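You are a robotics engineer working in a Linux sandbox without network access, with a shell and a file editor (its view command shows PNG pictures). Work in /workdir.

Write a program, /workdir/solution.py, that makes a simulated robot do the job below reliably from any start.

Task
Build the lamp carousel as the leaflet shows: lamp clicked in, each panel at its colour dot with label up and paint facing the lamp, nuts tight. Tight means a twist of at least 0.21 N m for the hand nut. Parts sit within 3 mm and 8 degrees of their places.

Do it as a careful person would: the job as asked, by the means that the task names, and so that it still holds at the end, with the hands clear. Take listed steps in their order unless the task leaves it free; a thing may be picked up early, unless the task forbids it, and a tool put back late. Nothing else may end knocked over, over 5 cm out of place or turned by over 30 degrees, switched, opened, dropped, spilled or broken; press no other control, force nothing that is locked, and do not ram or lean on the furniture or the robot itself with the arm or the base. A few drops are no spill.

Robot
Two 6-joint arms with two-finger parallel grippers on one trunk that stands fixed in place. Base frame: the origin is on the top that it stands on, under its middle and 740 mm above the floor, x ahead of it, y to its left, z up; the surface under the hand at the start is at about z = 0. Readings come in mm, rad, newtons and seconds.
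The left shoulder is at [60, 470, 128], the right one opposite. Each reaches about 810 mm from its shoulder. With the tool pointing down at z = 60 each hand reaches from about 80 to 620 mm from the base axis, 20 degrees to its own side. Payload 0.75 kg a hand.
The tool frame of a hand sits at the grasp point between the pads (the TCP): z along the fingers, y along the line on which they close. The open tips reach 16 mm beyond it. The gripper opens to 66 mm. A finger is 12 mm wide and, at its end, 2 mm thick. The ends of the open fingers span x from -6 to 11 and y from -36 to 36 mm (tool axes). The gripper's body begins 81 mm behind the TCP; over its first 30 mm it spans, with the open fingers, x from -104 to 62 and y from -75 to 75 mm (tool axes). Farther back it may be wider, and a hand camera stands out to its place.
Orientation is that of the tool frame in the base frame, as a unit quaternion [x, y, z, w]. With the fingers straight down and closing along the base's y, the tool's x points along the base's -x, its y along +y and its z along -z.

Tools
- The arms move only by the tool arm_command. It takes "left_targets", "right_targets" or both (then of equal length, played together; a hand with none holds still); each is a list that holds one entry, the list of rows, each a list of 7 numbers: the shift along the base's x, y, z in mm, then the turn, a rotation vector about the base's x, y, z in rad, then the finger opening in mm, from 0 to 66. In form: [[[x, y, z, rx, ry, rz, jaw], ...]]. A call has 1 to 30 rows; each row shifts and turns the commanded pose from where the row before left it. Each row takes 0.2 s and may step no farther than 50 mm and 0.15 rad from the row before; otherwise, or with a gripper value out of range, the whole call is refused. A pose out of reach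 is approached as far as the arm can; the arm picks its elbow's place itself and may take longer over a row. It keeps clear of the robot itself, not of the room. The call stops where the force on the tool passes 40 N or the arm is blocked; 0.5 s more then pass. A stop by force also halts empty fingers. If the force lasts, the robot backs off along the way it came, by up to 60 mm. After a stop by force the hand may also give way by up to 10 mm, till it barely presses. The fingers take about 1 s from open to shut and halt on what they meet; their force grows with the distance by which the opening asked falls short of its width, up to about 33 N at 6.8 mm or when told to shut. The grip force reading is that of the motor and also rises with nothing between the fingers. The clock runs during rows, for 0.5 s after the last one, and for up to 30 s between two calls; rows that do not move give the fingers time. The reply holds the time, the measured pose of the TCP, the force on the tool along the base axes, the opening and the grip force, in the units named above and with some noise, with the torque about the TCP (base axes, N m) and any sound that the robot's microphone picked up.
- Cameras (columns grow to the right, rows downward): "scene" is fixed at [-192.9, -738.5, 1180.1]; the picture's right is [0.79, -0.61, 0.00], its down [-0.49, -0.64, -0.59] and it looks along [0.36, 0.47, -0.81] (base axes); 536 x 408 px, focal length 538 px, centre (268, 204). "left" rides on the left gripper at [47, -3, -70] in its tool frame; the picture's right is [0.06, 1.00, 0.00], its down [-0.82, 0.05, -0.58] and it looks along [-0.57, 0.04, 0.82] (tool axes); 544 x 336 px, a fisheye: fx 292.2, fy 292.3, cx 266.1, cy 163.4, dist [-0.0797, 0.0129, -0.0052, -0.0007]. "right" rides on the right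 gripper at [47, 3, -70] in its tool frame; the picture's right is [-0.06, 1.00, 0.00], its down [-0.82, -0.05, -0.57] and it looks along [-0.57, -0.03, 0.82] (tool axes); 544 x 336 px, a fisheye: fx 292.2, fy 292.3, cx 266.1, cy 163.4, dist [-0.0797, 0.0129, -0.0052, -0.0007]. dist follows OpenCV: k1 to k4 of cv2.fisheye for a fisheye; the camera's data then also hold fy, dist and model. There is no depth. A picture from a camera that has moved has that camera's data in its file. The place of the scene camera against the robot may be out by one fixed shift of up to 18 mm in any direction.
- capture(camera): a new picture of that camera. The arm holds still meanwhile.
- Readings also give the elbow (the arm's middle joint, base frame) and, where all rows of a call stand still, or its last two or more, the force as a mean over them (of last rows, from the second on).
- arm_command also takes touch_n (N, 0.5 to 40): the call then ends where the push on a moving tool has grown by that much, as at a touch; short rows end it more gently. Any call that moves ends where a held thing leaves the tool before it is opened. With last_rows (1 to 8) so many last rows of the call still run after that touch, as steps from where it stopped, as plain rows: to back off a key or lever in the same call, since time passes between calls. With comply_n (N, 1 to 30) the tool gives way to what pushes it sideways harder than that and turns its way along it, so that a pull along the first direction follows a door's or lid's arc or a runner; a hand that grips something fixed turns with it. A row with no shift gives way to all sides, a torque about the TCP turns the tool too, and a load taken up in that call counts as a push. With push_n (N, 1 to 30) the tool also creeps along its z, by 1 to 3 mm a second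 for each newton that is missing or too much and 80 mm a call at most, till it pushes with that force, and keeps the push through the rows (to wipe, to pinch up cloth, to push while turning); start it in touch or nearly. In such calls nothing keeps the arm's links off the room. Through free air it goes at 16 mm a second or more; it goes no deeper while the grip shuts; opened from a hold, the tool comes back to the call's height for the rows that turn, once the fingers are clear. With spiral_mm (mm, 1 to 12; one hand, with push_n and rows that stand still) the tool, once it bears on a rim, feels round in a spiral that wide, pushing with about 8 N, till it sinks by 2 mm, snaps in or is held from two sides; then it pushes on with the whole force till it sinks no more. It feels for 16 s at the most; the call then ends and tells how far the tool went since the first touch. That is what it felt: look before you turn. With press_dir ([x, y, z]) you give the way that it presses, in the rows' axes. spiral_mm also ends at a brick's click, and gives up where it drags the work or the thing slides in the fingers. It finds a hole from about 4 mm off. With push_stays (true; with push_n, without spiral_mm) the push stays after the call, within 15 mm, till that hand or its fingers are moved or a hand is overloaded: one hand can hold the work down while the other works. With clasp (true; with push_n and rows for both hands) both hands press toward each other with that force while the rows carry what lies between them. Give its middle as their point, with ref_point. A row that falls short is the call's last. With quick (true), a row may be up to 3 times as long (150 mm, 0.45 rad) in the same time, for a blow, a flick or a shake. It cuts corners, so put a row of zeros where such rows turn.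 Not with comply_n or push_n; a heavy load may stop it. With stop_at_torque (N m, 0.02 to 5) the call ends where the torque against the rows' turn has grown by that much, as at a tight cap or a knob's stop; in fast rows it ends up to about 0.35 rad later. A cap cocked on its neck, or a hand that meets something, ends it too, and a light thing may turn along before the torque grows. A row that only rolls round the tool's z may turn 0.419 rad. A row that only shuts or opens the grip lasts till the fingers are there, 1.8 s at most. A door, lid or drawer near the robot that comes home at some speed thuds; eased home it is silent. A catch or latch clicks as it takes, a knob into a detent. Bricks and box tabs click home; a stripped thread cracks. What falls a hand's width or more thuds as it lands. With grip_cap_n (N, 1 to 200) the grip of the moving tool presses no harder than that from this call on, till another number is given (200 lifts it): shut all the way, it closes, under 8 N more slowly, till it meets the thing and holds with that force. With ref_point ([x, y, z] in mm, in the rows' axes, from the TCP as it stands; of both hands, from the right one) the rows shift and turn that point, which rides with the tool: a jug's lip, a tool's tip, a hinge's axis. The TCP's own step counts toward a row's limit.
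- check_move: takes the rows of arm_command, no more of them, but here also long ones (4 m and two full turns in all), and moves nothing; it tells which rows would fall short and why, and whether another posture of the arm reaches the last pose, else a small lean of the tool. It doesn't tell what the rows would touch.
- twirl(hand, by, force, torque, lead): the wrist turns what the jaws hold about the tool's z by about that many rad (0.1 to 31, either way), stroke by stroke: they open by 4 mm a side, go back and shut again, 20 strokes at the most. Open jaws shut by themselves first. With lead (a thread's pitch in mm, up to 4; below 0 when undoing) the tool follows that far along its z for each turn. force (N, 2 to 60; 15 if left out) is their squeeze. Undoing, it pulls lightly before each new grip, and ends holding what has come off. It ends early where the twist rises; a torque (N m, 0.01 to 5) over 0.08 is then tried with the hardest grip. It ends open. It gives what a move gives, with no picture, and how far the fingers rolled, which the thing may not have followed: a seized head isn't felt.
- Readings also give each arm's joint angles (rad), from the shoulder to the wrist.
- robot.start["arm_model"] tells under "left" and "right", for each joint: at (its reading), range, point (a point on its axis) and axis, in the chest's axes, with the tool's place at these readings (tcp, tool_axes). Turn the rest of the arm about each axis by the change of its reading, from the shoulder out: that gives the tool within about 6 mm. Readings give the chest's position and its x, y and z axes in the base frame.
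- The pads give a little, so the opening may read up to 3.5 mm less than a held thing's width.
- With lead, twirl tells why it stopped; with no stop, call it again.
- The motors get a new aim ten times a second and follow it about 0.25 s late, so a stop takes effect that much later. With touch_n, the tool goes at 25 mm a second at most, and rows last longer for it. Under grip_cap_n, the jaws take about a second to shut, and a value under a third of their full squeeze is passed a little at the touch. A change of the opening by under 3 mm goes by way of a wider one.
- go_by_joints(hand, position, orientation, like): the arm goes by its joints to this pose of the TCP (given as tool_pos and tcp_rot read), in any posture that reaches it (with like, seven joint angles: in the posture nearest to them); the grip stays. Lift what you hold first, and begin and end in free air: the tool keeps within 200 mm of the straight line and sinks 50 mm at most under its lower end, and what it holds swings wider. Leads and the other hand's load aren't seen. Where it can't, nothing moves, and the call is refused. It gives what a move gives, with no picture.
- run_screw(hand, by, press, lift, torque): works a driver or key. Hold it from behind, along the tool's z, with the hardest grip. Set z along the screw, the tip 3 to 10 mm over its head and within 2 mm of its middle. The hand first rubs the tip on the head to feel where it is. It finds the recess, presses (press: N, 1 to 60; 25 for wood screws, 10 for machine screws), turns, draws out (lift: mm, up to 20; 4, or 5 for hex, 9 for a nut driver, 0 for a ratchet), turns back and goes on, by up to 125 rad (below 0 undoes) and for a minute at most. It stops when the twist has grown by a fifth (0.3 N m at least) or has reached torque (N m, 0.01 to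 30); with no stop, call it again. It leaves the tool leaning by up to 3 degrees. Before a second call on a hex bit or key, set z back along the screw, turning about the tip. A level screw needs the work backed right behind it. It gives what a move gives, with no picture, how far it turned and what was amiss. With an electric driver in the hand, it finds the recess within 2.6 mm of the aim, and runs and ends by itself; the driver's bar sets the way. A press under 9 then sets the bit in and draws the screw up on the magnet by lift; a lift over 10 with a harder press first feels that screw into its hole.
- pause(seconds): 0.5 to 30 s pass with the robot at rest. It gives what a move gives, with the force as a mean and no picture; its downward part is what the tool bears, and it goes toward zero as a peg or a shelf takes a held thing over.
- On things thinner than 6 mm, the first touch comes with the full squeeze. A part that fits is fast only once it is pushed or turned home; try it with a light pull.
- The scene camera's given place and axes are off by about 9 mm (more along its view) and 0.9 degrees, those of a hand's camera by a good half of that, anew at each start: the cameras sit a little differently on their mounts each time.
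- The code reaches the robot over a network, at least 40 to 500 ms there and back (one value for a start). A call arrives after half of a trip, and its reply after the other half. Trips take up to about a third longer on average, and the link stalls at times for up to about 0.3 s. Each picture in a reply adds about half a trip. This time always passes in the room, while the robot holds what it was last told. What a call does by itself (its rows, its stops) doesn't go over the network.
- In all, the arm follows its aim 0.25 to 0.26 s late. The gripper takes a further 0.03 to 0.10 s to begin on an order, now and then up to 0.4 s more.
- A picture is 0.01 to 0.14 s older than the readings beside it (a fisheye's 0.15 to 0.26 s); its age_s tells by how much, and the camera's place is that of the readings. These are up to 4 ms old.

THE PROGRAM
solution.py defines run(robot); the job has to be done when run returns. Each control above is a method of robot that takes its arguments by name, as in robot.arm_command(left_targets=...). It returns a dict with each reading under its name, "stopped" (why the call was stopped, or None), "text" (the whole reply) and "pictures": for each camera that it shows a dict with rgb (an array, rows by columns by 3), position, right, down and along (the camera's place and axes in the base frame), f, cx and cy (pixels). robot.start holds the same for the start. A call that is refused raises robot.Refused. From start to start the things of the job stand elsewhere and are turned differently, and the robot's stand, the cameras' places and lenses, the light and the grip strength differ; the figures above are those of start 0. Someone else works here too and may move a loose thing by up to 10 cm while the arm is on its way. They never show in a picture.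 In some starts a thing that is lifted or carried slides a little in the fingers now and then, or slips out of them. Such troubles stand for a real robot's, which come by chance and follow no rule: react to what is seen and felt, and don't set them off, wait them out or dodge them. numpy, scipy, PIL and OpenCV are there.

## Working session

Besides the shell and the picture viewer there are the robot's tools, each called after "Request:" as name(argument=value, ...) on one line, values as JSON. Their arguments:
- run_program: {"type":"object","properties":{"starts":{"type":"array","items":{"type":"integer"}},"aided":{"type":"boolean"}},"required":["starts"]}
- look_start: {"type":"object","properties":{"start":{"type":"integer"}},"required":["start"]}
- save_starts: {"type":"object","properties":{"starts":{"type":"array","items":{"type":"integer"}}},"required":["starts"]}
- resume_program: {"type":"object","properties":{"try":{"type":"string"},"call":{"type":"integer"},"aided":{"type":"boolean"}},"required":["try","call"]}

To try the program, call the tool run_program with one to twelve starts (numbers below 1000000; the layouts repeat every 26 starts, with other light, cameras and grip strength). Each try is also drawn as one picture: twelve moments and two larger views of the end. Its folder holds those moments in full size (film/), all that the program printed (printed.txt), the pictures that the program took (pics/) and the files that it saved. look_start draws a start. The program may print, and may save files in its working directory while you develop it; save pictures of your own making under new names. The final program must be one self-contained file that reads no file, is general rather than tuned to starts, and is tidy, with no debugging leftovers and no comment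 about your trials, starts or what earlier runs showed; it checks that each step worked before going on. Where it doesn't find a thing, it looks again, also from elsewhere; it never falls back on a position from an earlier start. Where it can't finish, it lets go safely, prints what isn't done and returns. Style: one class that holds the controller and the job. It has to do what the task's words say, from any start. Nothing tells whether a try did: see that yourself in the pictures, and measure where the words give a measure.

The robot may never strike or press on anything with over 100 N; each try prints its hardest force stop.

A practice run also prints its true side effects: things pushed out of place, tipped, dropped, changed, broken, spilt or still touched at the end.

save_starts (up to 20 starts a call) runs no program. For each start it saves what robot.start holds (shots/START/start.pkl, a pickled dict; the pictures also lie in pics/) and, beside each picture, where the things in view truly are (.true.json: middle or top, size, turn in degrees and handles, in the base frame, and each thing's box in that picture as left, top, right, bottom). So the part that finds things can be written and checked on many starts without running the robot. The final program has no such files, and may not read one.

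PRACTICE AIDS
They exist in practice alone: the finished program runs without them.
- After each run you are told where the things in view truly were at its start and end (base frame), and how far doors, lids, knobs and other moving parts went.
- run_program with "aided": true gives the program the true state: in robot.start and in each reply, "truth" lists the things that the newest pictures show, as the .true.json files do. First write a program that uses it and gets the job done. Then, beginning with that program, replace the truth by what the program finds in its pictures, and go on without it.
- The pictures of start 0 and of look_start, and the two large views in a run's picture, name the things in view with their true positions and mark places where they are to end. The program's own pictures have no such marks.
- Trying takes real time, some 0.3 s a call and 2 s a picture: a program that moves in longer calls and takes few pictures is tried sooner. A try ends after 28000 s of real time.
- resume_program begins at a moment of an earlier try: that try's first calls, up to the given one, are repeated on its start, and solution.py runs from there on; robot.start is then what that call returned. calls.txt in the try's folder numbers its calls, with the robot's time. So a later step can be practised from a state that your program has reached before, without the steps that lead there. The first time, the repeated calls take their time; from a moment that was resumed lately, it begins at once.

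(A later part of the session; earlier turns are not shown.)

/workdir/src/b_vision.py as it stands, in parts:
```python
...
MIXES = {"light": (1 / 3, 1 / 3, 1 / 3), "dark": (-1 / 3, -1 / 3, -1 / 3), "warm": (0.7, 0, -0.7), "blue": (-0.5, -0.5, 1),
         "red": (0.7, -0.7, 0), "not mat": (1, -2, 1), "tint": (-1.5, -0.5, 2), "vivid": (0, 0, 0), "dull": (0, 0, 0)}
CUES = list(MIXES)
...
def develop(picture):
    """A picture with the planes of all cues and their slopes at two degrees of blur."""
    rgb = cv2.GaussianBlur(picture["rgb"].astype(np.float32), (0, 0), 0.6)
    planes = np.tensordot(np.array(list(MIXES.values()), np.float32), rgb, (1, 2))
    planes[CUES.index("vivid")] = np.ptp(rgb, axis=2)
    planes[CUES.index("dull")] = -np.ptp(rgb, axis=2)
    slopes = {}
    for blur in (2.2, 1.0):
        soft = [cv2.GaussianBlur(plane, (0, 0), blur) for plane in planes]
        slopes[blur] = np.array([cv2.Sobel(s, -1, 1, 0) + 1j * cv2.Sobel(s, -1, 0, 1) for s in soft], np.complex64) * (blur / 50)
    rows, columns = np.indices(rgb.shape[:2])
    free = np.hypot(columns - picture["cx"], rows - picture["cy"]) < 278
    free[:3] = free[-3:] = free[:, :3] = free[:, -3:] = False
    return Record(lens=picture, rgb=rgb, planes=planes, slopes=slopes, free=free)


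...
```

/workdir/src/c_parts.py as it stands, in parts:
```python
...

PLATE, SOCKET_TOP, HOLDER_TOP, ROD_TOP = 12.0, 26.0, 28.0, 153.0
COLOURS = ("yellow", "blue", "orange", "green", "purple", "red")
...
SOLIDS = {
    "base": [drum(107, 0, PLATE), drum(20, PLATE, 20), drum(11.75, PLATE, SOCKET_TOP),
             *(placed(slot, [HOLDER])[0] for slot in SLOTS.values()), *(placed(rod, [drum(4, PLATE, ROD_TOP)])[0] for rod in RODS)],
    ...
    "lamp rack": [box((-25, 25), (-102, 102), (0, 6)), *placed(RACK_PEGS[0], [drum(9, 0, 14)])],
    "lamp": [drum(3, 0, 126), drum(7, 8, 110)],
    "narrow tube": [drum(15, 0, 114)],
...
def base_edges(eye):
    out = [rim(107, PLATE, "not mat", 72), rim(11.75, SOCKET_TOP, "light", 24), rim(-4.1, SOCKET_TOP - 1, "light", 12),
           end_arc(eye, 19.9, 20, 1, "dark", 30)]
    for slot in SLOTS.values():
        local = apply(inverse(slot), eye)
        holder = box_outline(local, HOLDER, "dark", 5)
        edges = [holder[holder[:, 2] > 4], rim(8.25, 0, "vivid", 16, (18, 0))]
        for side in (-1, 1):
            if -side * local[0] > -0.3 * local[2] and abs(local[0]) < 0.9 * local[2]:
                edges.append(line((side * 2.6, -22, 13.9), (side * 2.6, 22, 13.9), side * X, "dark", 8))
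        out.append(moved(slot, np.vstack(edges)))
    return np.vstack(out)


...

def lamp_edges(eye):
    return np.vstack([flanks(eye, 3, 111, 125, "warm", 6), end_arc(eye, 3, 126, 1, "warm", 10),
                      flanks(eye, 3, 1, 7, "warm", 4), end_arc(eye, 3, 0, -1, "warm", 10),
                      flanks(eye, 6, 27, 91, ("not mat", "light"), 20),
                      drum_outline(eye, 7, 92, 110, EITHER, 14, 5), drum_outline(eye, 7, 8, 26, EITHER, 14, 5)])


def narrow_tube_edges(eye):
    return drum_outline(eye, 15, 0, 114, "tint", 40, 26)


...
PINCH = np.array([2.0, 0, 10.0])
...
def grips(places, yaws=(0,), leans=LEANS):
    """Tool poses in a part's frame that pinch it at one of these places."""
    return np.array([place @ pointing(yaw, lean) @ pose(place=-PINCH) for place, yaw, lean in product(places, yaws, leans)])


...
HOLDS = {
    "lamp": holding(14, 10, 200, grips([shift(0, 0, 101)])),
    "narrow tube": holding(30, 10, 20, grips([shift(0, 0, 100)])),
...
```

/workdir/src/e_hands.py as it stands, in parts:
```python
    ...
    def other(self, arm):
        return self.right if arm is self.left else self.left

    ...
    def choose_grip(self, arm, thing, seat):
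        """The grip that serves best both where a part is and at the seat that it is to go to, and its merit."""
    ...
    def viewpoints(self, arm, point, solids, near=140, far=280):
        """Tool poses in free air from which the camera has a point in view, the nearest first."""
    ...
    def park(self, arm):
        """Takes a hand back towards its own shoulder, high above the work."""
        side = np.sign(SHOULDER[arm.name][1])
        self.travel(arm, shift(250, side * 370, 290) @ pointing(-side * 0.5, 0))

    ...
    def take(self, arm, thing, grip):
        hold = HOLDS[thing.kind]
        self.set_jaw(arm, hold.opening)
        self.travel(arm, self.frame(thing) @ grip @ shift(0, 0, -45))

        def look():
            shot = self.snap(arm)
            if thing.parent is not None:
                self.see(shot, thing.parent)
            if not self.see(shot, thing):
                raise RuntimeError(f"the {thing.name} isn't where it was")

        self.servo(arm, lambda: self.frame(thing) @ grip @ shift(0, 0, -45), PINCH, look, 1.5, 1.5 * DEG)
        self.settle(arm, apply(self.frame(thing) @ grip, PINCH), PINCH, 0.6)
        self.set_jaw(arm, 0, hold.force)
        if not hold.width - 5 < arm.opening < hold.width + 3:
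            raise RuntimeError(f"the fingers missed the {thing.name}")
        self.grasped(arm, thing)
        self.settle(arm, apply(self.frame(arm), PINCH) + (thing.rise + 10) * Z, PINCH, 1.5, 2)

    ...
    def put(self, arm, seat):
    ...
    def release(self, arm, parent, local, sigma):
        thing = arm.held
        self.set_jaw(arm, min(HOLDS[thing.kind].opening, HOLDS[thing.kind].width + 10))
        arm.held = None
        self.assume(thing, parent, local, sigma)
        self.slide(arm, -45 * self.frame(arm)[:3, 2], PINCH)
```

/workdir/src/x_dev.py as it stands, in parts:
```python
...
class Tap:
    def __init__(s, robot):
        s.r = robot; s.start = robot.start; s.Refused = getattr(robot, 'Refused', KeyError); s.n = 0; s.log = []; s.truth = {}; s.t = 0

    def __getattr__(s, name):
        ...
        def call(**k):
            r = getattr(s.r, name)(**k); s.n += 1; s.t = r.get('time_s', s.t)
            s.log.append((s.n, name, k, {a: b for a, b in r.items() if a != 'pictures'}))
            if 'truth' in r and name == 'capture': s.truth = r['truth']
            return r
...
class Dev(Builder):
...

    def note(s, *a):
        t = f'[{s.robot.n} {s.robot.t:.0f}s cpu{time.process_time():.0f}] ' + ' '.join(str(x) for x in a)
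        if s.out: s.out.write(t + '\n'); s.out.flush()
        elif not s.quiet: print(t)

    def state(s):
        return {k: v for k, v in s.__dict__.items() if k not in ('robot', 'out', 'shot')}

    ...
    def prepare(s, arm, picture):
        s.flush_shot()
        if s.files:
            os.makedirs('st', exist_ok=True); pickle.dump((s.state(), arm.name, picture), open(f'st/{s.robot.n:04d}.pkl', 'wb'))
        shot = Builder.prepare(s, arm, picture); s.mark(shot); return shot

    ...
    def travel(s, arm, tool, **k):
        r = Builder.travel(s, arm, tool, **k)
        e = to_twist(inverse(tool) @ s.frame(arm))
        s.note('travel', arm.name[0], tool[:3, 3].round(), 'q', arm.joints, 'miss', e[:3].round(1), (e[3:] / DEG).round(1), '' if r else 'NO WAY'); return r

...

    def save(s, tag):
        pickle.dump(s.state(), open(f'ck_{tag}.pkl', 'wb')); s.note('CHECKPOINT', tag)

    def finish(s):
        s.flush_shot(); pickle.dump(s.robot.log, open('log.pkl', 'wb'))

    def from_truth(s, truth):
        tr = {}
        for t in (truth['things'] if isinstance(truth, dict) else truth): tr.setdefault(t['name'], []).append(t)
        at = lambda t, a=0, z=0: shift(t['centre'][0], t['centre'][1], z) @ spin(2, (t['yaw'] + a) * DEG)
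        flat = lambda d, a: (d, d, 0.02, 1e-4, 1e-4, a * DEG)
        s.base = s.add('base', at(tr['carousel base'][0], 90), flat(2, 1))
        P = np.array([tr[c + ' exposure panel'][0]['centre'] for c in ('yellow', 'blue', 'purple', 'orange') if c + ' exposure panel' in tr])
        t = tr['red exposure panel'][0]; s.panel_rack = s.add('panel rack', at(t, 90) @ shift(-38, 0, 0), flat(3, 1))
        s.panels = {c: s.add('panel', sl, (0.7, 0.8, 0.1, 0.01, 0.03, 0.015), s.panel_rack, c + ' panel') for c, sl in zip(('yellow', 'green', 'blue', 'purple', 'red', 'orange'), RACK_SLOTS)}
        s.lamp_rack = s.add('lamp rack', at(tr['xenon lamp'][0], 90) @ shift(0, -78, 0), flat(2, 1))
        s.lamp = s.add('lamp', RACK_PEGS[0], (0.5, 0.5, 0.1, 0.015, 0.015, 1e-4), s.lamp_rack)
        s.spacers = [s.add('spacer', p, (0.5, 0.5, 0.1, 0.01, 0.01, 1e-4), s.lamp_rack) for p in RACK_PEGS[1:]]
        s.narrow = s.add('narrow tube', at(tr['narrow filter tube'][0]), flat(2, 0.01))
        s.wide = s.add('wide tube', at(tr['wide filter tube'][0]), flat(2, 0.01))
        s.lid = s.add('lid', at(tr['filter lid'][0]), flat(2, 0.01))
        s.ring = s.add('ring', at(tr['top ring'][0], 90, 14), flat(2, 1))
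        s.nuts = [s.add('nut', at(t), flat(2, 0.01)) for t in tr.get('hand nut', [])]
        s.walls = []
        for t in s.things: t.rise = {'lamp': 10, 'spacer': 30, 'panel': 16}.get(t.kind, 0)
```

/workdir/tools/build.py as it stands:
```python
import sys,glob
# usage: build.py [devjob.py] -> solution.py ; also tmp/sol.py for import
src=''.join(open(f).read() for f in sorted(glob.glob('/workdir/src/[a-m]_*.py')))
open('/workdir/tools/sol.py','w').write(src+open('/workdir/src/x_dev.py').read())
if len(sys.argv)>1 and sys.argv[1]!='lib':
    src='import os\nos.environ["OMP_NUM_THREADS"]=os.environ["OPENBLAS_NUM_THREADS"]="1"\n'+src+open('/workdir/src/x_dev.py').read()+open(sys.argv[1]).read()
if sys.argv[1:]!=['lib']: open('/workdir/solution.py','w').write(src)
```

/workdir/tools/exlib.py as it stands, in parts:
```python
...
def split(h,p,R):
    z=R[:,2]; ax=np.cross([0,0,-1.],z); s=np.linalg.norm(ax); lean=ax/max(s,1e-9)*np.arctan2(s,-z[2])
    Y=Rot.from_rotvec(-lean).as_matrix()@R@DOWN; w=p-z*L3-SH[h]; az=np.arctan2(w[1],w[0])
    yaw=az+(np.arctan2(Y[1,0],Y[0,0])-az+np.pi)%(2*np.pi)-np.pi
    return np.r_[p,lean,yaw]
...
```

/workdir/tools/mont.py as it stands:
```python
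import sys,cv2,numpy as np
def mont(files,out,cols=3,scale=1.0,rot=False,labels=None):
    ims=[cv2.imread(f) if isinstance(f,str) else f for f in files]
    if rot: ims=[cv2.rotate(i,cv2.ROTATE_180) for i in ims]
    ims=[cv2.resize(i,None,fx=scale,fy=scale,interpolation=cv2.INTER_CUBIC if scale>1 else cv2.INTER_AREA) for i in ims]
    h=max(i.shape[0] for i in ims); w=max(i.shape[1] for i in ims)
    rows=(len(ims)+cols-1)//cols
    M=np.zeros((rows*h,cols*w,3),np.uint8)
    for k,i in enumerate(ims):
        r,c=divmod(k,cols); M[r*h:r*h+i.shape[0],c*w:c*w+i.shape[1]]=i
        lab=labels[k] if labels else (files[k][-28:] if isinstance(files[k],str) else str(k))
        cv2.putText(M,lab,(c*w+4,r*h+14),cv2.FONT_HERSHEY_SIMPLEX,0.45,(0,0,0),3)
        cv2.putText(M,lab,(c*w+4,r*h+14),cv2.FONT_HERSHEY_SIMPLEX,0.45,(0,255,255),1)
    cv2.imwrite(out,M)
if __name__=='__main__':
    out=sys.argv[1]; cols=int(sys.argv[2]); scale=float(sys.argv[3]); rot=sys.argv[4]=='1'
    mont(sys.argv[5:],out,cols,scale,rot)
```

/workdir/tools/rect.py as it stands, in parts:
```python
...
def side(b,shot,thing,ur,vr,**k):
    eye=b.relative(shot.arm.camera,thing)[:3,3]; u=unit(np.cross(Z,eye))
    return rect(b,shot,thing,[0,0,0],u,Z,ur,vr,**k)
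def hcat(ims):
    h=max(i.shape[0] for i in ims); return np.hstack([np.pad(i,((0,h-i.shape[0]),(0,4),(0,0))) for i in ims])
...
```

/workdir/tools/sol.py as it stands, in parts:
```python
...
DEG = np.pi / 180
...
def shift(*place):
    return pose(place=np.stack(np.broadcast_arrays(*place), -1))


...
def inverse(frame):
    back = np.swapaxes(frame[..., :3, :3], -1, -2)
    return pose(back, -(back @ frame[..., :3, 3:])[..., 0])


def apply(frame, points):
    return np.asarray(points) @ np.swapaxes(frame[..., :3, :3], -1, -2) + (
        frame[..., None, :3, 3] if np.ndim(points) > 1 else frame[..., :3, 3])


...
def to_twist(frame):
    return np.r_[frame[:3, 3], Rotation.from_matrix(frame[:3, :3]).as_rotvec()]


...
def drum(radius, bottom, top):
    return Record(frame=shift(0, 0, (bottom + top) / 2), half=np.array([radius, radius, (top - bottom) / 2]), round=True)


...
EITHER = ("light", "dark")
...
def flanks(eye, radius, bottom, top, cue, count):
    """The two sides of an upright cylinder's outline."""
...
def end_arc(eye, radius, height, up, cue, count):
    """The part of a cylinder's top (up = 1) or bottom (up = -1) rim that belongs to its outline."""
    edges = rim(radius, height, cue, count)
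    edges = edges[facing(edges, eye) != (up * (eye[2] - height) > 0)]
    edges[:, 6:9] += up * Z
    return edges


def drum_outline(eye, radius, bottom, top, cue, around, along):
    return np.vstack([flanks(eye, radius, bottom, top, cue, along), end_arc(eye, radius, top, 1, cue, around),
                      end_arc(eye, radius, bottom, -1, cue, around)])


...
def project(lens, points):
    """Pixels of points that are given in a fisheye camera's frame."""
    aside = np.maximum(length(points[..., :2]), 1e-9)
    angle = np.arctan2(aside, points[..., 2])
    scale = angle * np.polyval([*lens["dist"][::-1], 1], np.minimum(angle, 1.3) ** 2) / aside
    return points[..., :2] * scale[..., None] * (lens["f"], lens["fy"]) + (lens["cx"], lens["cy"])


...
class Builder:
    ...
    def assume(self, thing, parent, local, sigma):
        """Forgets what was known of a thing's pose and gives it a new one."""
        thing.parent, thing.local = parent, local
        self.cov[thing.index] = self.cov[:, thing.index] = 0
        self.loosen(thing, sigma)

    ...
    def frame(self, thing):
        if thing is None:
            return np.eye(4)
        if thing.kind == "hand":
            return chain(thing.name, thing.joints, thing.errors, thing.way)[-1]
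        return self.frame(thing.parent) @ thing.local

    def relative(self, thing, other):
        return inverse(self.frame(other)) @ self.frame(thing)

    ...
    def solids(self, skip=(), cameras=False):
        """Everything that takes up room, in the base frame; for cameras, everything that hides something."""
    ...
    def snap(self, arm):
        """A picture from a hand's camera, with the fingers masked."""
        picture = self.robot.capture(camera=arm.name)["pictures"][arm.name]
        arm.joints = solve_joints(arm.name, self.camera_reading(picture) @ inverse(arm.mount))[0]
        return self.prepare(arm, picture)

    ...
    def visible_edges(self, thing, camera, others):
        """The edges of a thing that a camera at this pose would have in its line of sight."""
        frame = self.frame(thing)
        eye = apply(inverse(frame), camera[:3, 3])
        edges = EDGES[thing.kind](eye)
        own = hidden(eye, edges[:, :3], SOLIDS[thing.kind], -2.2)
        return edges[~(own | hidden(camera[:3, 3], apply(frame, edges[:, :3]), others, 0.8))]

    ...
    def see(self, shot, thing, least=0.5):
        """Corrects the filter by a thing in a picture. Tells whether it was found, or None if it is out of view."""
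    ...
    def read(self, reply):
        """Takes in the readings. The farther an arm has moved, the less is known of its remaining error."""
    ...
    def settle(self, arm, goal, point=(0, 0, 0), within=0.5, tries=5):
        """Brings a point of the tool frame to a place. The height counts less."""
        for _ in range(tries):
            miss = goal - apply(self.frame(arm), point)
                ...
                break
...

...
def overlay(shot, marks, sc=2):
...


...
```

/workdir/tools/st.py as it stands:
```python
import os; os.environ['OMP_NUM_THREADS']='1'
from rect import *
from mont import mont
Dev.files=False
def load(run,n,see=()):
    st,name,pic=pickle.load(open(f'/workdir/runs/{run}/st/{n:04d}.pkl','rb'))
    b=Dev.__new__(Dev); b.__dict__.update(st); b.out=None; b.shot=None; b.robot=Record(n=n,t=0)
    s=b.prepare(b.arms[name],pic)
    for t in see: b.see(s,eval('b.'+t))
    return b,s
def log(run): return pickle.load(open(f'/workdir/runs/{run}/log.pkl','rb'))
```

View /workdir/tmp/m.png

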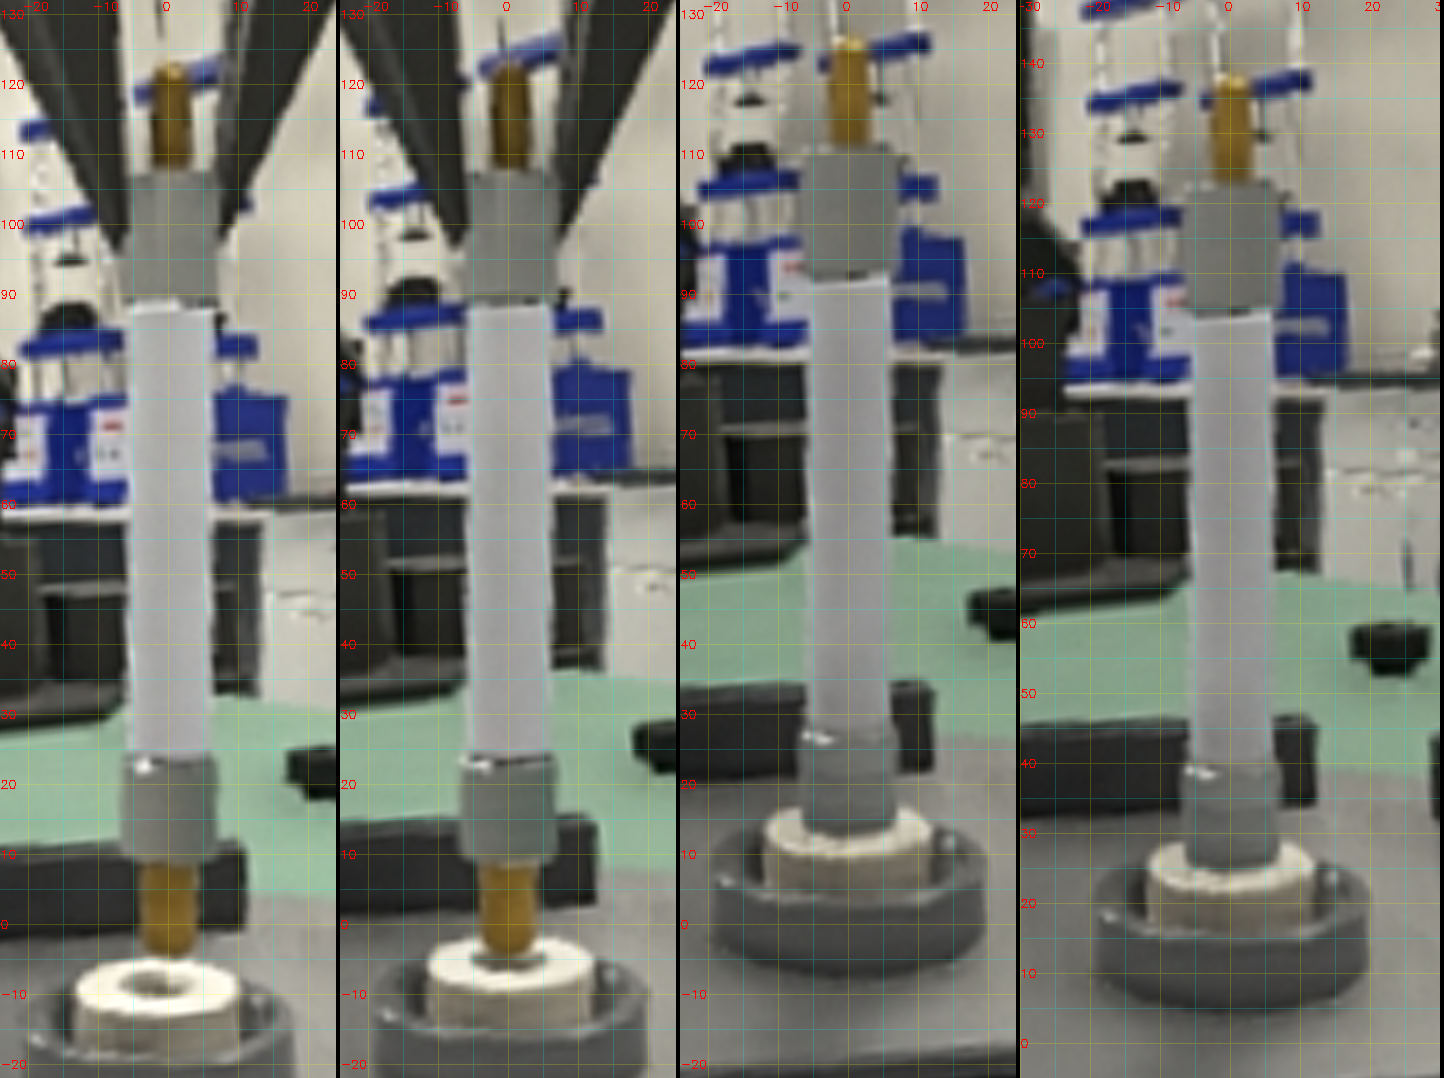

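```bash
cd /workdir && python3 - <<'E'
s=open('src/c_parts.py').read()
s=s.replace('PLATE, SOCKET_TOP, HOLDER_TOP, ROD_TOP = 12.0, 26.0, 28.0, 153.0','PLATE, HUB_TOP, SOCKET_TOP, HOLDER_TOP, ROD_TOP = 16.0, 24.0, 30.0, 32.0, 153.0')
s=s.replace('drum(20, PLATE, 20)','drum(20, PLATE, HUB_TOP)').replace('end_arc(eye, 19.9, 20, 1, "dark", 30)','end_arc(eye, 19.9, HUB_TOP, 1, "dark", 30)')
s=s.replace('"lamp": [drum(3, 0, 126), drum(7, 8, 110)]','"lamp": [drum(3, 0, 126), drum(7, 14, 112)]')
a=s.index('def lamp_edges'); b=s.index('def narrow_tube_edges')
s=s[:a]+'''def lamp_edges(eye):
    return np.vstack([flanks(eye, 3, 113, 124, "warm", 6), end_arc(eye, 2.3, 126, 1, "warm", 10),
                      flanks(eye, 4, 2, 13, "warm", 8), end_arc(eye, 3, 0, -1, "warm", 12),
                      flanks(eye, 6.2, 29, 92, ("not mat", "light"), 20),
                      drum_outline(eye, 7, 93, 112, EITHER, 14, 5), drum_outline(eye, 7, 14, 28, EITHER, 14, 5)])


'''+s[b:]
s=s.replace('grips([shift(0, 0, 101)])','grips([shift(0, 0, 102)])')
open('src/c_parts.py','w').write(s)
s=open('src/e_hands.py').read()
s=s.replace('''        self.settle(arm, apply(self.frame(thing) @ grip, PINCH), PINCH, 0.6)
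''','''        for back, within in ((22, 3), (7, 2), (0, 0.6)):
            self.settle(arm, apply(self.frame(thing) @ grip, PINCH - back * Z), PINCH, within)
''')
open('src/e_hands.py','w').write(s)
s=open('src/x_dev.py').read()
s=s.replace("{'lamp': 10,","{'lamp': 14,")
s=s.replace('''            s.log.append(''','''            if r.get('heard') or r.get('stopped'): s.events.append((s.n, r.get('heard'), r.get('stopped')))
            s.log.append(''').replace("s.truth = {};","s.truth = {}; s.events = [];")
s=s.replace('''    def note(s, *a):
''','''    def note(s, *a):
        while getattr(s.robot, 'events', None): s.note('EVENT', s.robot.events.pop(0))
''')
s=s.replace('''    def save(s, tag):
        pickle.dump(s.state(), open(f'ck_{tag}.pkl', 'wb')); s.note('CHECKPOINT', tag)
''','''    def save(s, tag):
        pickle.dump((s.state(), s.robot.n), open(f'ck_{tag}.pkl', 'wb')); s.note('CHECKPOINT', tag)

    def load(s, path):
        st, s.robot.n = pickle.load(open('/workdir/runs/' + path, 'rb')); s.__dict__.update(st)

    def real(s, thing):
        names = {'lamp': 'xenon lamp', 'narrow tube': 'narrow filter tube', 'wide tube': 'wide filter tube', 'lid': 'filter lid', 'spacer': 'spacer tube', 'ring': 'top ring', 'nut': 'hand nut', 'base': 'carousel base'}
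        name = names.get(thing.kind) or thing.name.replace('panel', 'exposure panel')
        tr = s.robot.truth; tr = tr['things'] if isinstance(tr, dict) and tr else tr
        s.note('TRUE', thing.name, [(t['centre'], t['yaw'], t['tilt']) for t in tr if t['name'] == name], 'est', s.frame(thing)[:3, 3].round(1))
''')
open('src/x_dev.py','w').write(s)
E
cat > tmp/job.py <<'E'

def seat(parent, local, *gates):
    return Record(parent=parent, local=local, gates=gates)

def mv(b, arm, thing, st):
    grip, m = b.choose_grip(arm, thing, st); b.note('=== ', thing.name, arm.name, 'merit', m, 'lean', np.arcsin(-grip[2, 0]) / DEG)
    b.take(arm, thing, grip)
    s = b.snap(arm); b.see(s, thing)
    local = b.put(arm, st)
    for a in (arm, b.other(arm)): s = b.snap(a); b.see(s, b.base); b.see(s, thing)
    b.note('seated', to_twist(inverse(local) @ b.relative(thing, b.base)) * np.repeat([1, 1 / DEG], 3))
    b.release(arm, b.base, local, (0.4, 0.4, 2, 0.01, 0.02, 0.01))
    thing.rise = st.gates[0]
    for a in (arm, b.other(arm)): s = b.snap(a); b.see(s, b.base); b.see(s, thing)
    b.note('left', to_twist(inverse(local) @ b.relative(thing, b.base)) * np.repeat([1, 1 / DEG], 3)); b.real(thing)
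    b.save(thing.name.split()[0])

def run(robot):
    b = Dev(robot)
    try:
        b.from_truth(robot.start['truth'])
        for a in b.arms.values():
            s = b.prepare(a, robot.start['pictures'][a.name]); b.see(s, b.base)
        L, R = b.left, b.right
        b.park(L)
        for a in (L, R):
            for k in range(2):
                tools = b.viewpoints(a, b.frame(b.base)[:3, 3], b.solids((a,)), 260, 330)
                b.travel(a, tools[b.rng.integers(len(tools))]); s = b.snap(a); b.see(s, b.base)
            b.park(a)
        mv(b, R, b.lamp, seat(b.base, shift(0, 0, 16), 14))
        mv(b, R, b.narrow, seat(b.base, shift(0, 0, 16), 126, 14))
        mv(b, R, b.wide, seat(b.base, shift(0, 0, 16), 126, 8))
        mv(b, R, b.lid, seat(b.base, shift(0, 0, 123), 19))
    except Exception:
        b.note(traceback.format_exc()); print(traceback.format_exc()[-600:])
    b.finish()
E
python3 tools/build.py tmp/job.py
```

```text
(no output)
```

Request:
run_program(starts=[10], aided=true)

```text
start 10: the program ran to its end; ended at 88 s after 47 calls; force stops 0; side effects: none; picture: runs/013_start10/film.png
truly, at the start (base frame, mm): carousel base middle [285.0, 0.0, 77.0], turned -90.0 degrees; red exposure panel middle [210.0, 282.0, 68.0], turned -68.0 degrees; yellow exposure panel middle [116.0, 311.0, 68.0], turned -68.0 degrees; blue exposure panel middle [162.0, 196.0, 68.0], turned -68.0 degrees; orange exposure panel middle [233.0, 225.0, 68.0], turned -68.0 degrees; green exposure panel middle [143.0, 255.0, 68.0], turned -68.0 degrees; purple exposure panel middle [186.0, 339.0, 68.0], turned -68.0 degrees; narrow filter tube middle [458.0, -107.0, 57.0], turned -32.0 degrees; wide filter tube middle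 [278.0, -231.0, 57.0], turned 157.0 degrees; filter lid middle [297.0, -370.0, 9.0], turned -53.0 degrees; spacer tube middle [423.0, -257.0, 67.0], turned -111.0 degrees; spacer tube middle [404.0, -306.0, 67.0], turned -111.0 degrees; spacer tube middle [386.0, -354.0, 67.0], turned -111.0 degrees; top ring middle [435.0, 285.0, 17.0], turned -89.0 degrees; xenon lamp middle [441.0, -208.0, 69.0], turned -111.0 degrees; hand nut middle [257.0, -155.0, 8.0], turned -57.0 degrees
truly, at the end (base frame, mm): carousel base middle [285.0, 0.0, 77.0], turned -90.0 degrees; red exposure panel middle [210.0, 282.0, 68.0], turned -68.0 degrees; yellow exposure panel middle [116.0, 311.0, 68.0], turned -68.0 degrees; blue exposure panel middle [162.0, 196.0, 68.0], turned -68.0 degrees; orange exposure panel middle [233.0, 225.0, 68.0], turned -68.0 degrees; green exposure panel middle [143.0, 255.0, 68.0], turned -68.0 degrees; purple exposure panel middle [186.0, 339.0, 68.0], turned -68.0 degrees; narrow filter tube middle [458.0, -107.0, 57.0], turned -32.0 degrees; wide filter tube middle [278.0, -231.0, 57.0], turned 157.0 degrees; filter lid middle [297.0, -370.0, 9.0], turned -53.0 degrees; spacer tube middle [423.0, -257.0, 67.0], turned -111.0 degrees; spacer tube middle [404.0, -306.0, 67.0], turned -111.0 degrees; spacer tube middle [386.0, -354.0, 67.0], turned -111.0 degrees; top ring middle [435.0, 285.0, 17.0], turned -89.0 degrees; xenon lamp middle [285.0, 0.0, 79.0], turned -90.0 degrees; hand nut middle [257.0, -155.0, 8.0], turned -57.0 degrees
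^^^^^^^^^^^^^^^^^^^^^^^^^^^^^^^^^^^^^^^^^
  File "solution.py", line 1199, in mv
    b.take(arm, thing, grip)
    ~~~~~~^^^^^^^^^^^^^^^^^^
  File "solution.py", line 1009, in take
    self.servo(arm, lambda: self.frame(thing) @ grip @ shift(0, 0, -45), PINCH, look, 1.5, 1.5 * DEG)
    ~~~~~~~~~~^^^^^^^^^^^^^^^^^^^^^^^^^^^^^^^^^^^^^^^^^^^^^^^^^^^^^^^^^^^^^^^^^^^^^^^^^^^^^^^^^^^^^^^
  File "solution.py", line 987, in servo
    look()
    ~~~~^^
  File "solution.py", line 1007, in look
    raise RuntimeError(f"the {thing.name} isn't where it was")
RuntimeError: the narrow tube isn't where it was
```

```bash
cd /workdir && tail -n +30 runs/013_start10/dev.txt | grep -v '^  ' | cut -c1-200; python3 tools/mont.py tmp/m.png 1 1 0 $(ls runs/013_start10/ov/*.jpg | tail -1)
```

```text
[25 60s cpu7] travel r [285.   1. 154.] q [1.13 0.48 1.13 0.01 1.37 0.12] miss [ 1.7  0.8 -1.4] [ 0.1 -0.4  0.1] 
[26 60s cpu7]   r sees base n181 sh0.94 sur1.1 [ 0.1 -0.8 -0.4] [-0.1  0.1  0.1] sg [1.4 1.3 1.2] [0.3 0.3 0.3]
[26 60s cpu7]   r sees lamp n96 sh0.56 sur4.1 [ 0.1  0.1 -0.7] [-0.1  0.   0. ] sg [0.2 0.2 0.4] [0.2 0.1 0.5]
[27 65s cpu8] travel l [245. 147. 157.] q [-0.83 -0.22  2.25 -0.75  0.68  1.16] miss [ 7.2 -2.3  1.3] [ 1.5  1.7 -1. ] 
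[28 65s cpu8]   r sees base n182 sh0.93 sur0.2 [-0. -0. -0.] [-0.  0.  0.] sg [0.2 0.2 0.2] [0.1 0.1 0.1]
[28 65s cpu8]   r sees lamp n97 sh0.60 sur1.1 [ 0.  -0.  -0.3] [-0.1  0.   0. ] sg [0.2 0.2 0.3] [0.1 0.1 0.5]
[29 65s cpu8]   l sees base n310 sh0.78 sur3.6 [-0.3  2.5 -1.9] [ 0.4 -0.  -0. ] sg [2.  1.7 1.5] [0.3 0.3 0.3]
[29 65s cpu8]   l sees lamp n100 sh0.75 sur1.1 [ 0.2 -0.2 -0. ] [-0.   0.1  0. ] sg [0.2 0.3 0.3] [0.2 0.2 0.5]
[30 68s cpu8] slide r [ 0.6 -1.  -5.8] miss [-0.1  1.8  1.9]
[31 69s cpu8] slide r [ 0.1 -1.8 -1.9] miss [-0.1  0.3 -0.8]
[32 70s cpu9] slide r [ 0.1 -0.3  0.8] miss [ 0.7  0.5 -0.1]
[33 72s cpu9] slide r [-0.7 -0.5  0.1] miss [ 0.5 -0.3 -0.1]
[34 73s cpu9] slide r [-0.5  0.3  0.1] miss [-0.4 -0.  -0.3]
[35 73s cpu9]   r sees base n178 sh0.93 sur0.7 [ 0.2 -0.1  0.3] [ 0. -0. -0.] sg [0.5 0.6 0.6] [0.2 0.1 0.2]
[35 73s cpu9]   r sees lamp n97 sh0.59 sur2.3 [ 0.1 -0.1 -0.1] [-0. -0.  0.] sg [0.1 0.1 0.2] [0.1 0.1 0.5]
[36 73s cpu9]   l sees base n301 sh0.79 sur1.0 [-0.   0.3 -0.1] [ 0.1 -0.   0. ] sg [0.3 0.4 0.3] [0.1 0.1 0.1]
[36 73s cpu9]   l sees lamp n99 sh0.73 sur1.7 [ 0.  -0.1 -0.1] [-0.1  0.1  0. ] sg [0.2 0.3 0.3] [0.2 0.1 0.5]
[37 76s cpu9] slide r [ 0.1  0.1 -9.2] miss [-0.3  0.2 -0.9]
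[37 76s cpu9] lower 9 [-0.28  0.18  8.08  0.09 -0.18 -0.17] [0.6, 3.5, 0.2]
[38 77s cpu9] EVENT (38, 'snap', None)
[38 77s cpu9] slide r [ 0.3 -0.2 -8.1] miss [0.5 0.6 0. ]
[38 77s cpu9] lower 0 [ 0.5   0.7   0.03  0.4  -0.25 -0.1 ] [0.1, 4.2, 3.6]
[39 77s cpu10]   r sees base n161 sh0.93 sur0.5 [0.1 0.1 0.3] [0. 0. 0.] sg [0.6 0.6 0.5] [0.2 0.1 0.2]
[39 77s cpu10]   r sees lamp n84 sh0.66 sur2.0 [-0.2 -0.  -0.1] [-0.  0.  0.] sg [0.1 0.1 0.2] [0.1 0.1 0.5]
[40 77s cpu10]   l sees base n287 sh0.79 sur1.2 [-0.1  0.2  0. ] [ 0. -0. -0.] sg [0.1 0.2 0.2] [0.1 0.1 0.1]
[40 77s cpu10]   l sees lamp n76 sh0.77 sur4.7 [-0.3 -0.3  0.1] [-0.1  0.1 -0. ] sg [0.2 0.2 0.2] [0.1 0.1 0.5]
[40 77s cpu10] seated [ 0.5   0.49 -0.03  0.28 -0.29 -0.05]
[41 80s cpu10] jaw r 24.0 -> 23.6 0.1
[42 81s cpu10] slide r [-3.3 -5.  44.6] miss [ 1.6  0.8 -1.3]
[43 81s cpu11]   r sees base n215 sh0.93 sur1.3 [ 0.1 -0.1 -0.3] [-0.1  0.1  0. ] sg [0.8 0.9 1.3] [0.2 0.2 0.2]
[43 81s cpu11]   r sees lamp n101 sh0.85 sur5.0 [ 0.3  0.6 -3. ] [-0.3  0.1 -0. ] sg [0.4 0.4 2. ] [0.6 1.2 0.6]
[44 81s cpu11]   l sees base n288 sh0.81 sur1.0 [-0.   0.2 -0. ] [ 0.1 -0.  -0. ] sg [0.3 0.3 0.2] [0.1 0.1 0.1]
[44 81s cpu11]   l sees lamp n92 sh0.76 sur3.6 [-0.4 -0.2  0.5] [ 0.1 -0.  -0. ] sg [0.2 0.3 0.6] [0.2 0.2 0.6]
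[44 81s cpu11] left [-0.02  0.36 -2.48 -0.22  0.06 -0.  ]
[44 81s cpu11] TRUE lamp [([285.0, 0.0, 79.0], -90.0, 0)] est [283.9   0.   13.5]
[44 81s cpu11] CHECKPOINT lamp
[44 81s cpu11] ===  narrow tube right merit 0.923443401785501 lean 16.000000000000004
[45 84s cpu11] jaw r 50.0 -> 49.6 0.1
[46 88s cpu12] travel r [ 448. -116.  153.] q [0.72 0.39 1.3  0.04 1.15 0.  ] miss [ 1.3 -1.7 -0. ] [-0.1  0.1 -0.1] 
[47 88s cpu12]   r sees narrow tube n77 sh0.46 sur1.3 [-0.6 -1.6 -0.8] [-0.   0.1 -0. ] sg [2.6 2.6 1. ] [0.2 0.2 0.3]
[47 88s cpu12] Traceback (most recent call last):
RuntimeError: the narrow tube isn't where it was
```

View /workdir/tmp/m.png

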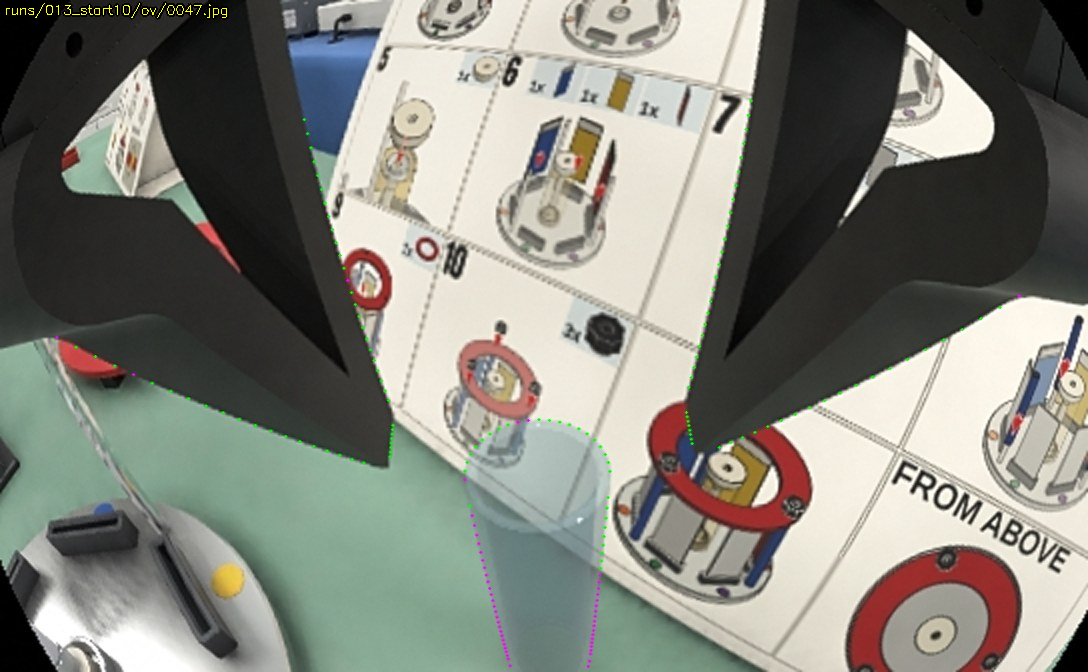

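```bash
cd /workdir && cat > tmp/a.py <<'E'
import sys; sys.path.insert(0,'tools')
from st import *
Dev.quiet=True
b,s=load('013_start10',47)
im=cv2.rotate(s.lens['rgb'],cv2.ROTATE_180)
for y in (225,300): print(y,[tuple(int(v) for v in im[y,x]) for x in list(range(232,250,2))+list(range(292,308,2))])
r=[]
for n in (43,44):
    b,s=load('013_start10',n,['base']); b.lamp.local=shift(0,0,16)
    e=b.visible_edges(b.lamp,b.frame(s.arm.camera),[]); uv=project(s.lens,apply(b.relative(b.lamp,s.arm.camera),e[:,:3]))
    o=overlay(s,[('',uv,np.ones(len(uv)))],6); c=np.array([544,336])*6-uv.mean(0)*6; c=c.astype(int)
    r.append(o[max(0,c[1]-520):c[1]+520,c[0]-200:c[0]+200])
b,s=load('013_start10',44,['base']); r.append(side(b,s,b.base,(-30,30),(-5,149),sc=7))
cv2.imwrite('tmp/m.png',hcat(r))
E
python3 tools/build.py lib; python3 tmp/a.py
```

```text
225 [(212, 208, 195), (151, 148, 137), (172, 176, 168), (186, 198, 193), (185, 199, 195), (177, 191, 186), (110, 122, 119), (112, 122, 120), (117, 128, 125), (167, 179, 174), (142, 155, 149), (179, 192, 187), (190, 203, 199), (191, 201, 194), (222, 222, 211), (235, 231, 217), (236, 231, 217)]
300 [(135, 168, 147), (135, 168, 147), (137, 170, 148), (137, 170, 148), (136, 170, 148), (137, 170, 147), (139, 172, 151), (124, 151, 137), (127, 151, 143), (115, 134, 133), (116, 136, 131), (124, 144, 137), (125, 151, 138), (124, 156, 136), (123, 156, 135), (121, 154, 133), (119, 150, 130)]
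```

View /workdir/tmp/m.png

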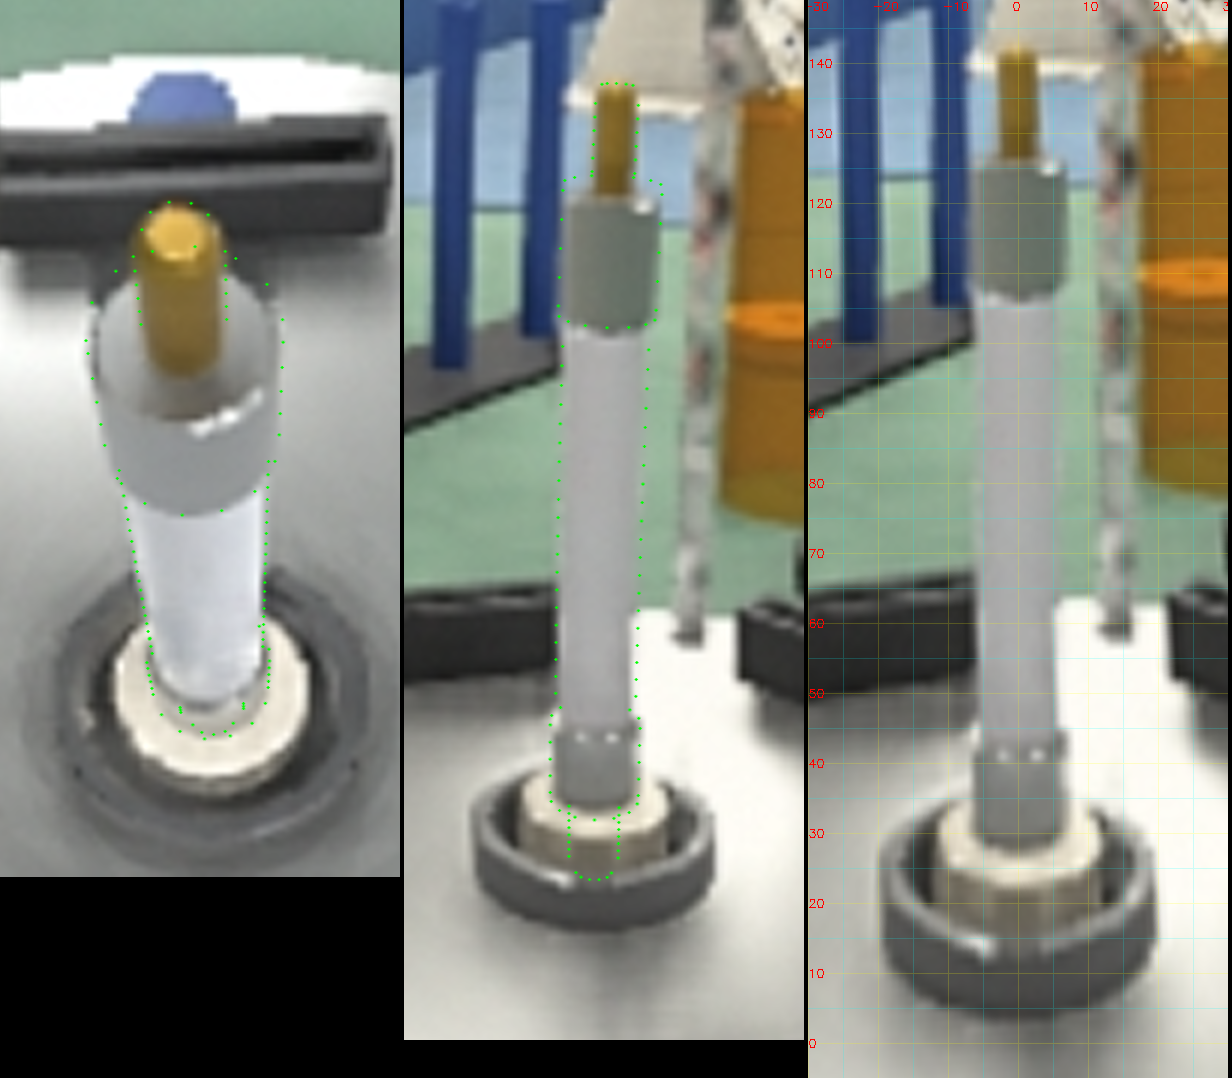

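```bash
cd /workdir && python3 - <<'E'
s=open('src/c_parts.py').read()
s=s.replace('drum(7, 14, 112)]','drum(7, 14, 110)]')
a=s.index('def lamp_edges'); b=s.index('def narrow_tube_edges')
s=s[:a]+'''def lamp_edges(eye):
    return np.vstack([flanks(eye, 2.9, 111, 124, "warm", 6), end_arc(eye, 2.3, 125.7, 1, "warm", 10),
                      flanks(eye, 3.8, 2, 13, "warm", 8), end_arc(eye, 2.8, 0, -1, "warm", 12),
                      flanks(eye, 5.6, 28, 92, ("not mat", "light"), 20),
                      drum_outline(eye, 6.8, 93.5, 109.3, EITHER, 14, 5), drum_outline(eye, 6.8, 14.7, 26.5, EITHER, 14, 5)])


'''+s[b:]
s=s.replace('drum_outline(eye, 15, 0, 114, "tint", 40, 26)','drum_outline(eye, 15, 0, 114, "glassy", 40, 26)')
s=s.replace('grips([shift(0, 0, 102)])','grips([shift(0, 0, 101)])')
open('src/c_parts.py','w').write(s)
s=open('src/b_vision.py').read()
s=s.replace('"tint": (-1.5, -0.5, 2)','"glassy": (0, 0, 0)')
s=s.replace('''    planes[CUES.index("dull")] = -np.ptp(rgb, axis=2)
''','''    planes[CUES.index("dull")] = -np.ptp(rgb, axis=2)
    planes[CUES.index("glassy")] = -2.5 * np.hypot(rgb[..., 0] - rgb[..., 1] + 25, rgb[..., 2] - rgb[..., 1] - 22)
''')
open('src/b_vision.py','w').write(s)
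s=open('src/x_dev.py').read()
s=s.replace('''    def load(s, path):
        st, s.robot.n = pickle.load(open('/workdir/runs/' + path, 'rb')); s.__dict__.update(st)
''','''    @classmethod
    def resume(c, robot, path):
        s = c.__new__(c); s.out = open('dev.txt', 'a'); s.shot = None; s.robot = Tap(robot)
        st, s.robot.n = pickle.load(open('/workdir/runs/' + path, 'rb')); s.__dict__.update(st); return s
''')
open('src/x_dev.py','w').write(s)
s=open('tmp/job.py').read()
s=s[:s.index('def run(robot)')]
open('tmp/common.py','w').write(s)
E
cat > tmp/mk.sh <<'E'
#!/bin/bash
# usage: mk.sh checkpoint  < body
cd /workdir
{ cat tmp/common.py; echo "def run(robot):"; echo "    b = Dev.resume(robot, '$1'); L, R = b.left, b.right"; echo "    try:"; sed 's/^/        /'; echo "    except Exception:"; echo "        b.note(traceback.format_exc()); print(traceback.format_exc()[-150:])"; echo "    b.finish()"; } > tmp/job.py
python3 tools/build.py tmp/job.py
E
chmod +x tmp/mk.sh; tmp/mk.sh 013_start10/ck_lamp.pkl <<'E'
b.assume(b.lamp, b.base, shift(0, 0, 16), (0.2, 0.2, 0.2, 0.004, 0.004, 1e-4))
mv(b, R, b.narrow, seat(b.base, shift(0, 0, 16), 126, 14))
mv(b, R, b.wide, seat(b.base, shift(0, 0, 16), 126, 8))
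mv(b, R, b.lid, seat(b.base, shift(0, 0, 123), 19))
E
tail -3 runs/013_start10/calls.txt; head -3 runs/013_start10/calls.txt
```

```text
45 84.1 s arm_command
46 88.0 s arm_command
47 88.2 s capture
1 5.3 s arm_command
2 8.9 s arm_command
3 9.1 s capture
```

Request:
resume_program(try="013_start10", call=44, aided=true)

```text
start 10: the program ran to its end; ended at 181 s after 70 calls; force stops 0; side effects: xen outer is still touched; picture: runs/014_start10/film.png
truly, at the start (base frame, mm): carousel base middle [285.0, 0.0, 77.0], turned -90.0 degrees; red exposure panel middle [210.0, 282.0, 68.0], turned -68.0 degrees; yellow exposure panel middle [116.0, 311.0, 68.0], turned -68.0 degrees; blue exposure panel middle [162.0, 196.0, 68.0], turned -68.0 degrees; orange exposure panel middle [233.0, 225.0, 68.0], turned -68.0 degrees; green exposure panel middle [143.0, 255.0, 68.0], turned -68.0 degrees; purple exposure panel middle [186.0, 339.0, 68.0], turned -68.0 degrees; narrow filter tube middle [458.0, -107.0, 57.0], turned -32.0 degrees; wide filter tube middle [278.0, -231.0, 57.0], turned 157.0 degrees; filter lid middle [297.0, -370.0, 9.0], turned -53.0 degrees; spacer tube middle [423.0, -257.0, 67.0], turned -111.0 degrees; spacer tube middle [404.0, -306.0, 67.0], turned -111.0 degrees; spacer tube middle [386.0, -354.0, 67.0], turned -111.0 degrees; top ring middle [435.0, 285.0, 17.0], turned -89.0 degrees; xenon lamp middle [441.0, -208.0, 69.0], turned -111.0 degrees; hand nut middle [257.0, -155.0, 8.0], turned -57.0 degrees
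truly, at the end (base frame, mm): carousel base middle [285.0, 0.0, 77.0], turned -90.0 degrees; red exposure panel middle [210.0, 282.0, 68.0], turned -68.0 degrees; yellow exposure panel middle [116.0, 311.0, 68.0], turned -68.0 degrees; blue exposure panel middle [162.0, 196.0, 68.0], turned -68.0 degrees; orange exposure panel middle [233.0, 225.0, 68.0], turned -68.0 degrees; green exposure panel middle [143.0, 255.0, 68.0], turned -68.0 degrees; purple exposure panel middle [186.0, 339.0, 68.0], turned -68.0 degrees; narrow filter tube middle [285.0, 0.0, 73.0], turned -14.0 degrees; wide filter tube middle [277.0, -231.0, 68.0], turned 157.0 degrees; filter lid middle [297.0, -370.0, 9.0], turned -53.0 degrees; spacer tube middle [423.0, -257.0, 67.0], turned -111.0 degrees; spacer tube middle [404.0, -306.0, 67.0], turned -111.0 degrees; spacer tube middle [386.0, -354.0, 67.0], turned -111.0 degrees; top ring middle [435.0, 285.0, 17.0], turned -89.0 degrees; xenon lamp middle [285.0, 0.0, 79.0], turned -90.0 degrees; hand nut middle [257.0, -155.0, 8.0], turned -57.0 degrees
)
  File "solution.py", line 855, in travel
    raise RuntimeError(f"the {arm.name} arm has no free way")
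RuntimeError: the right arm has no free way
```

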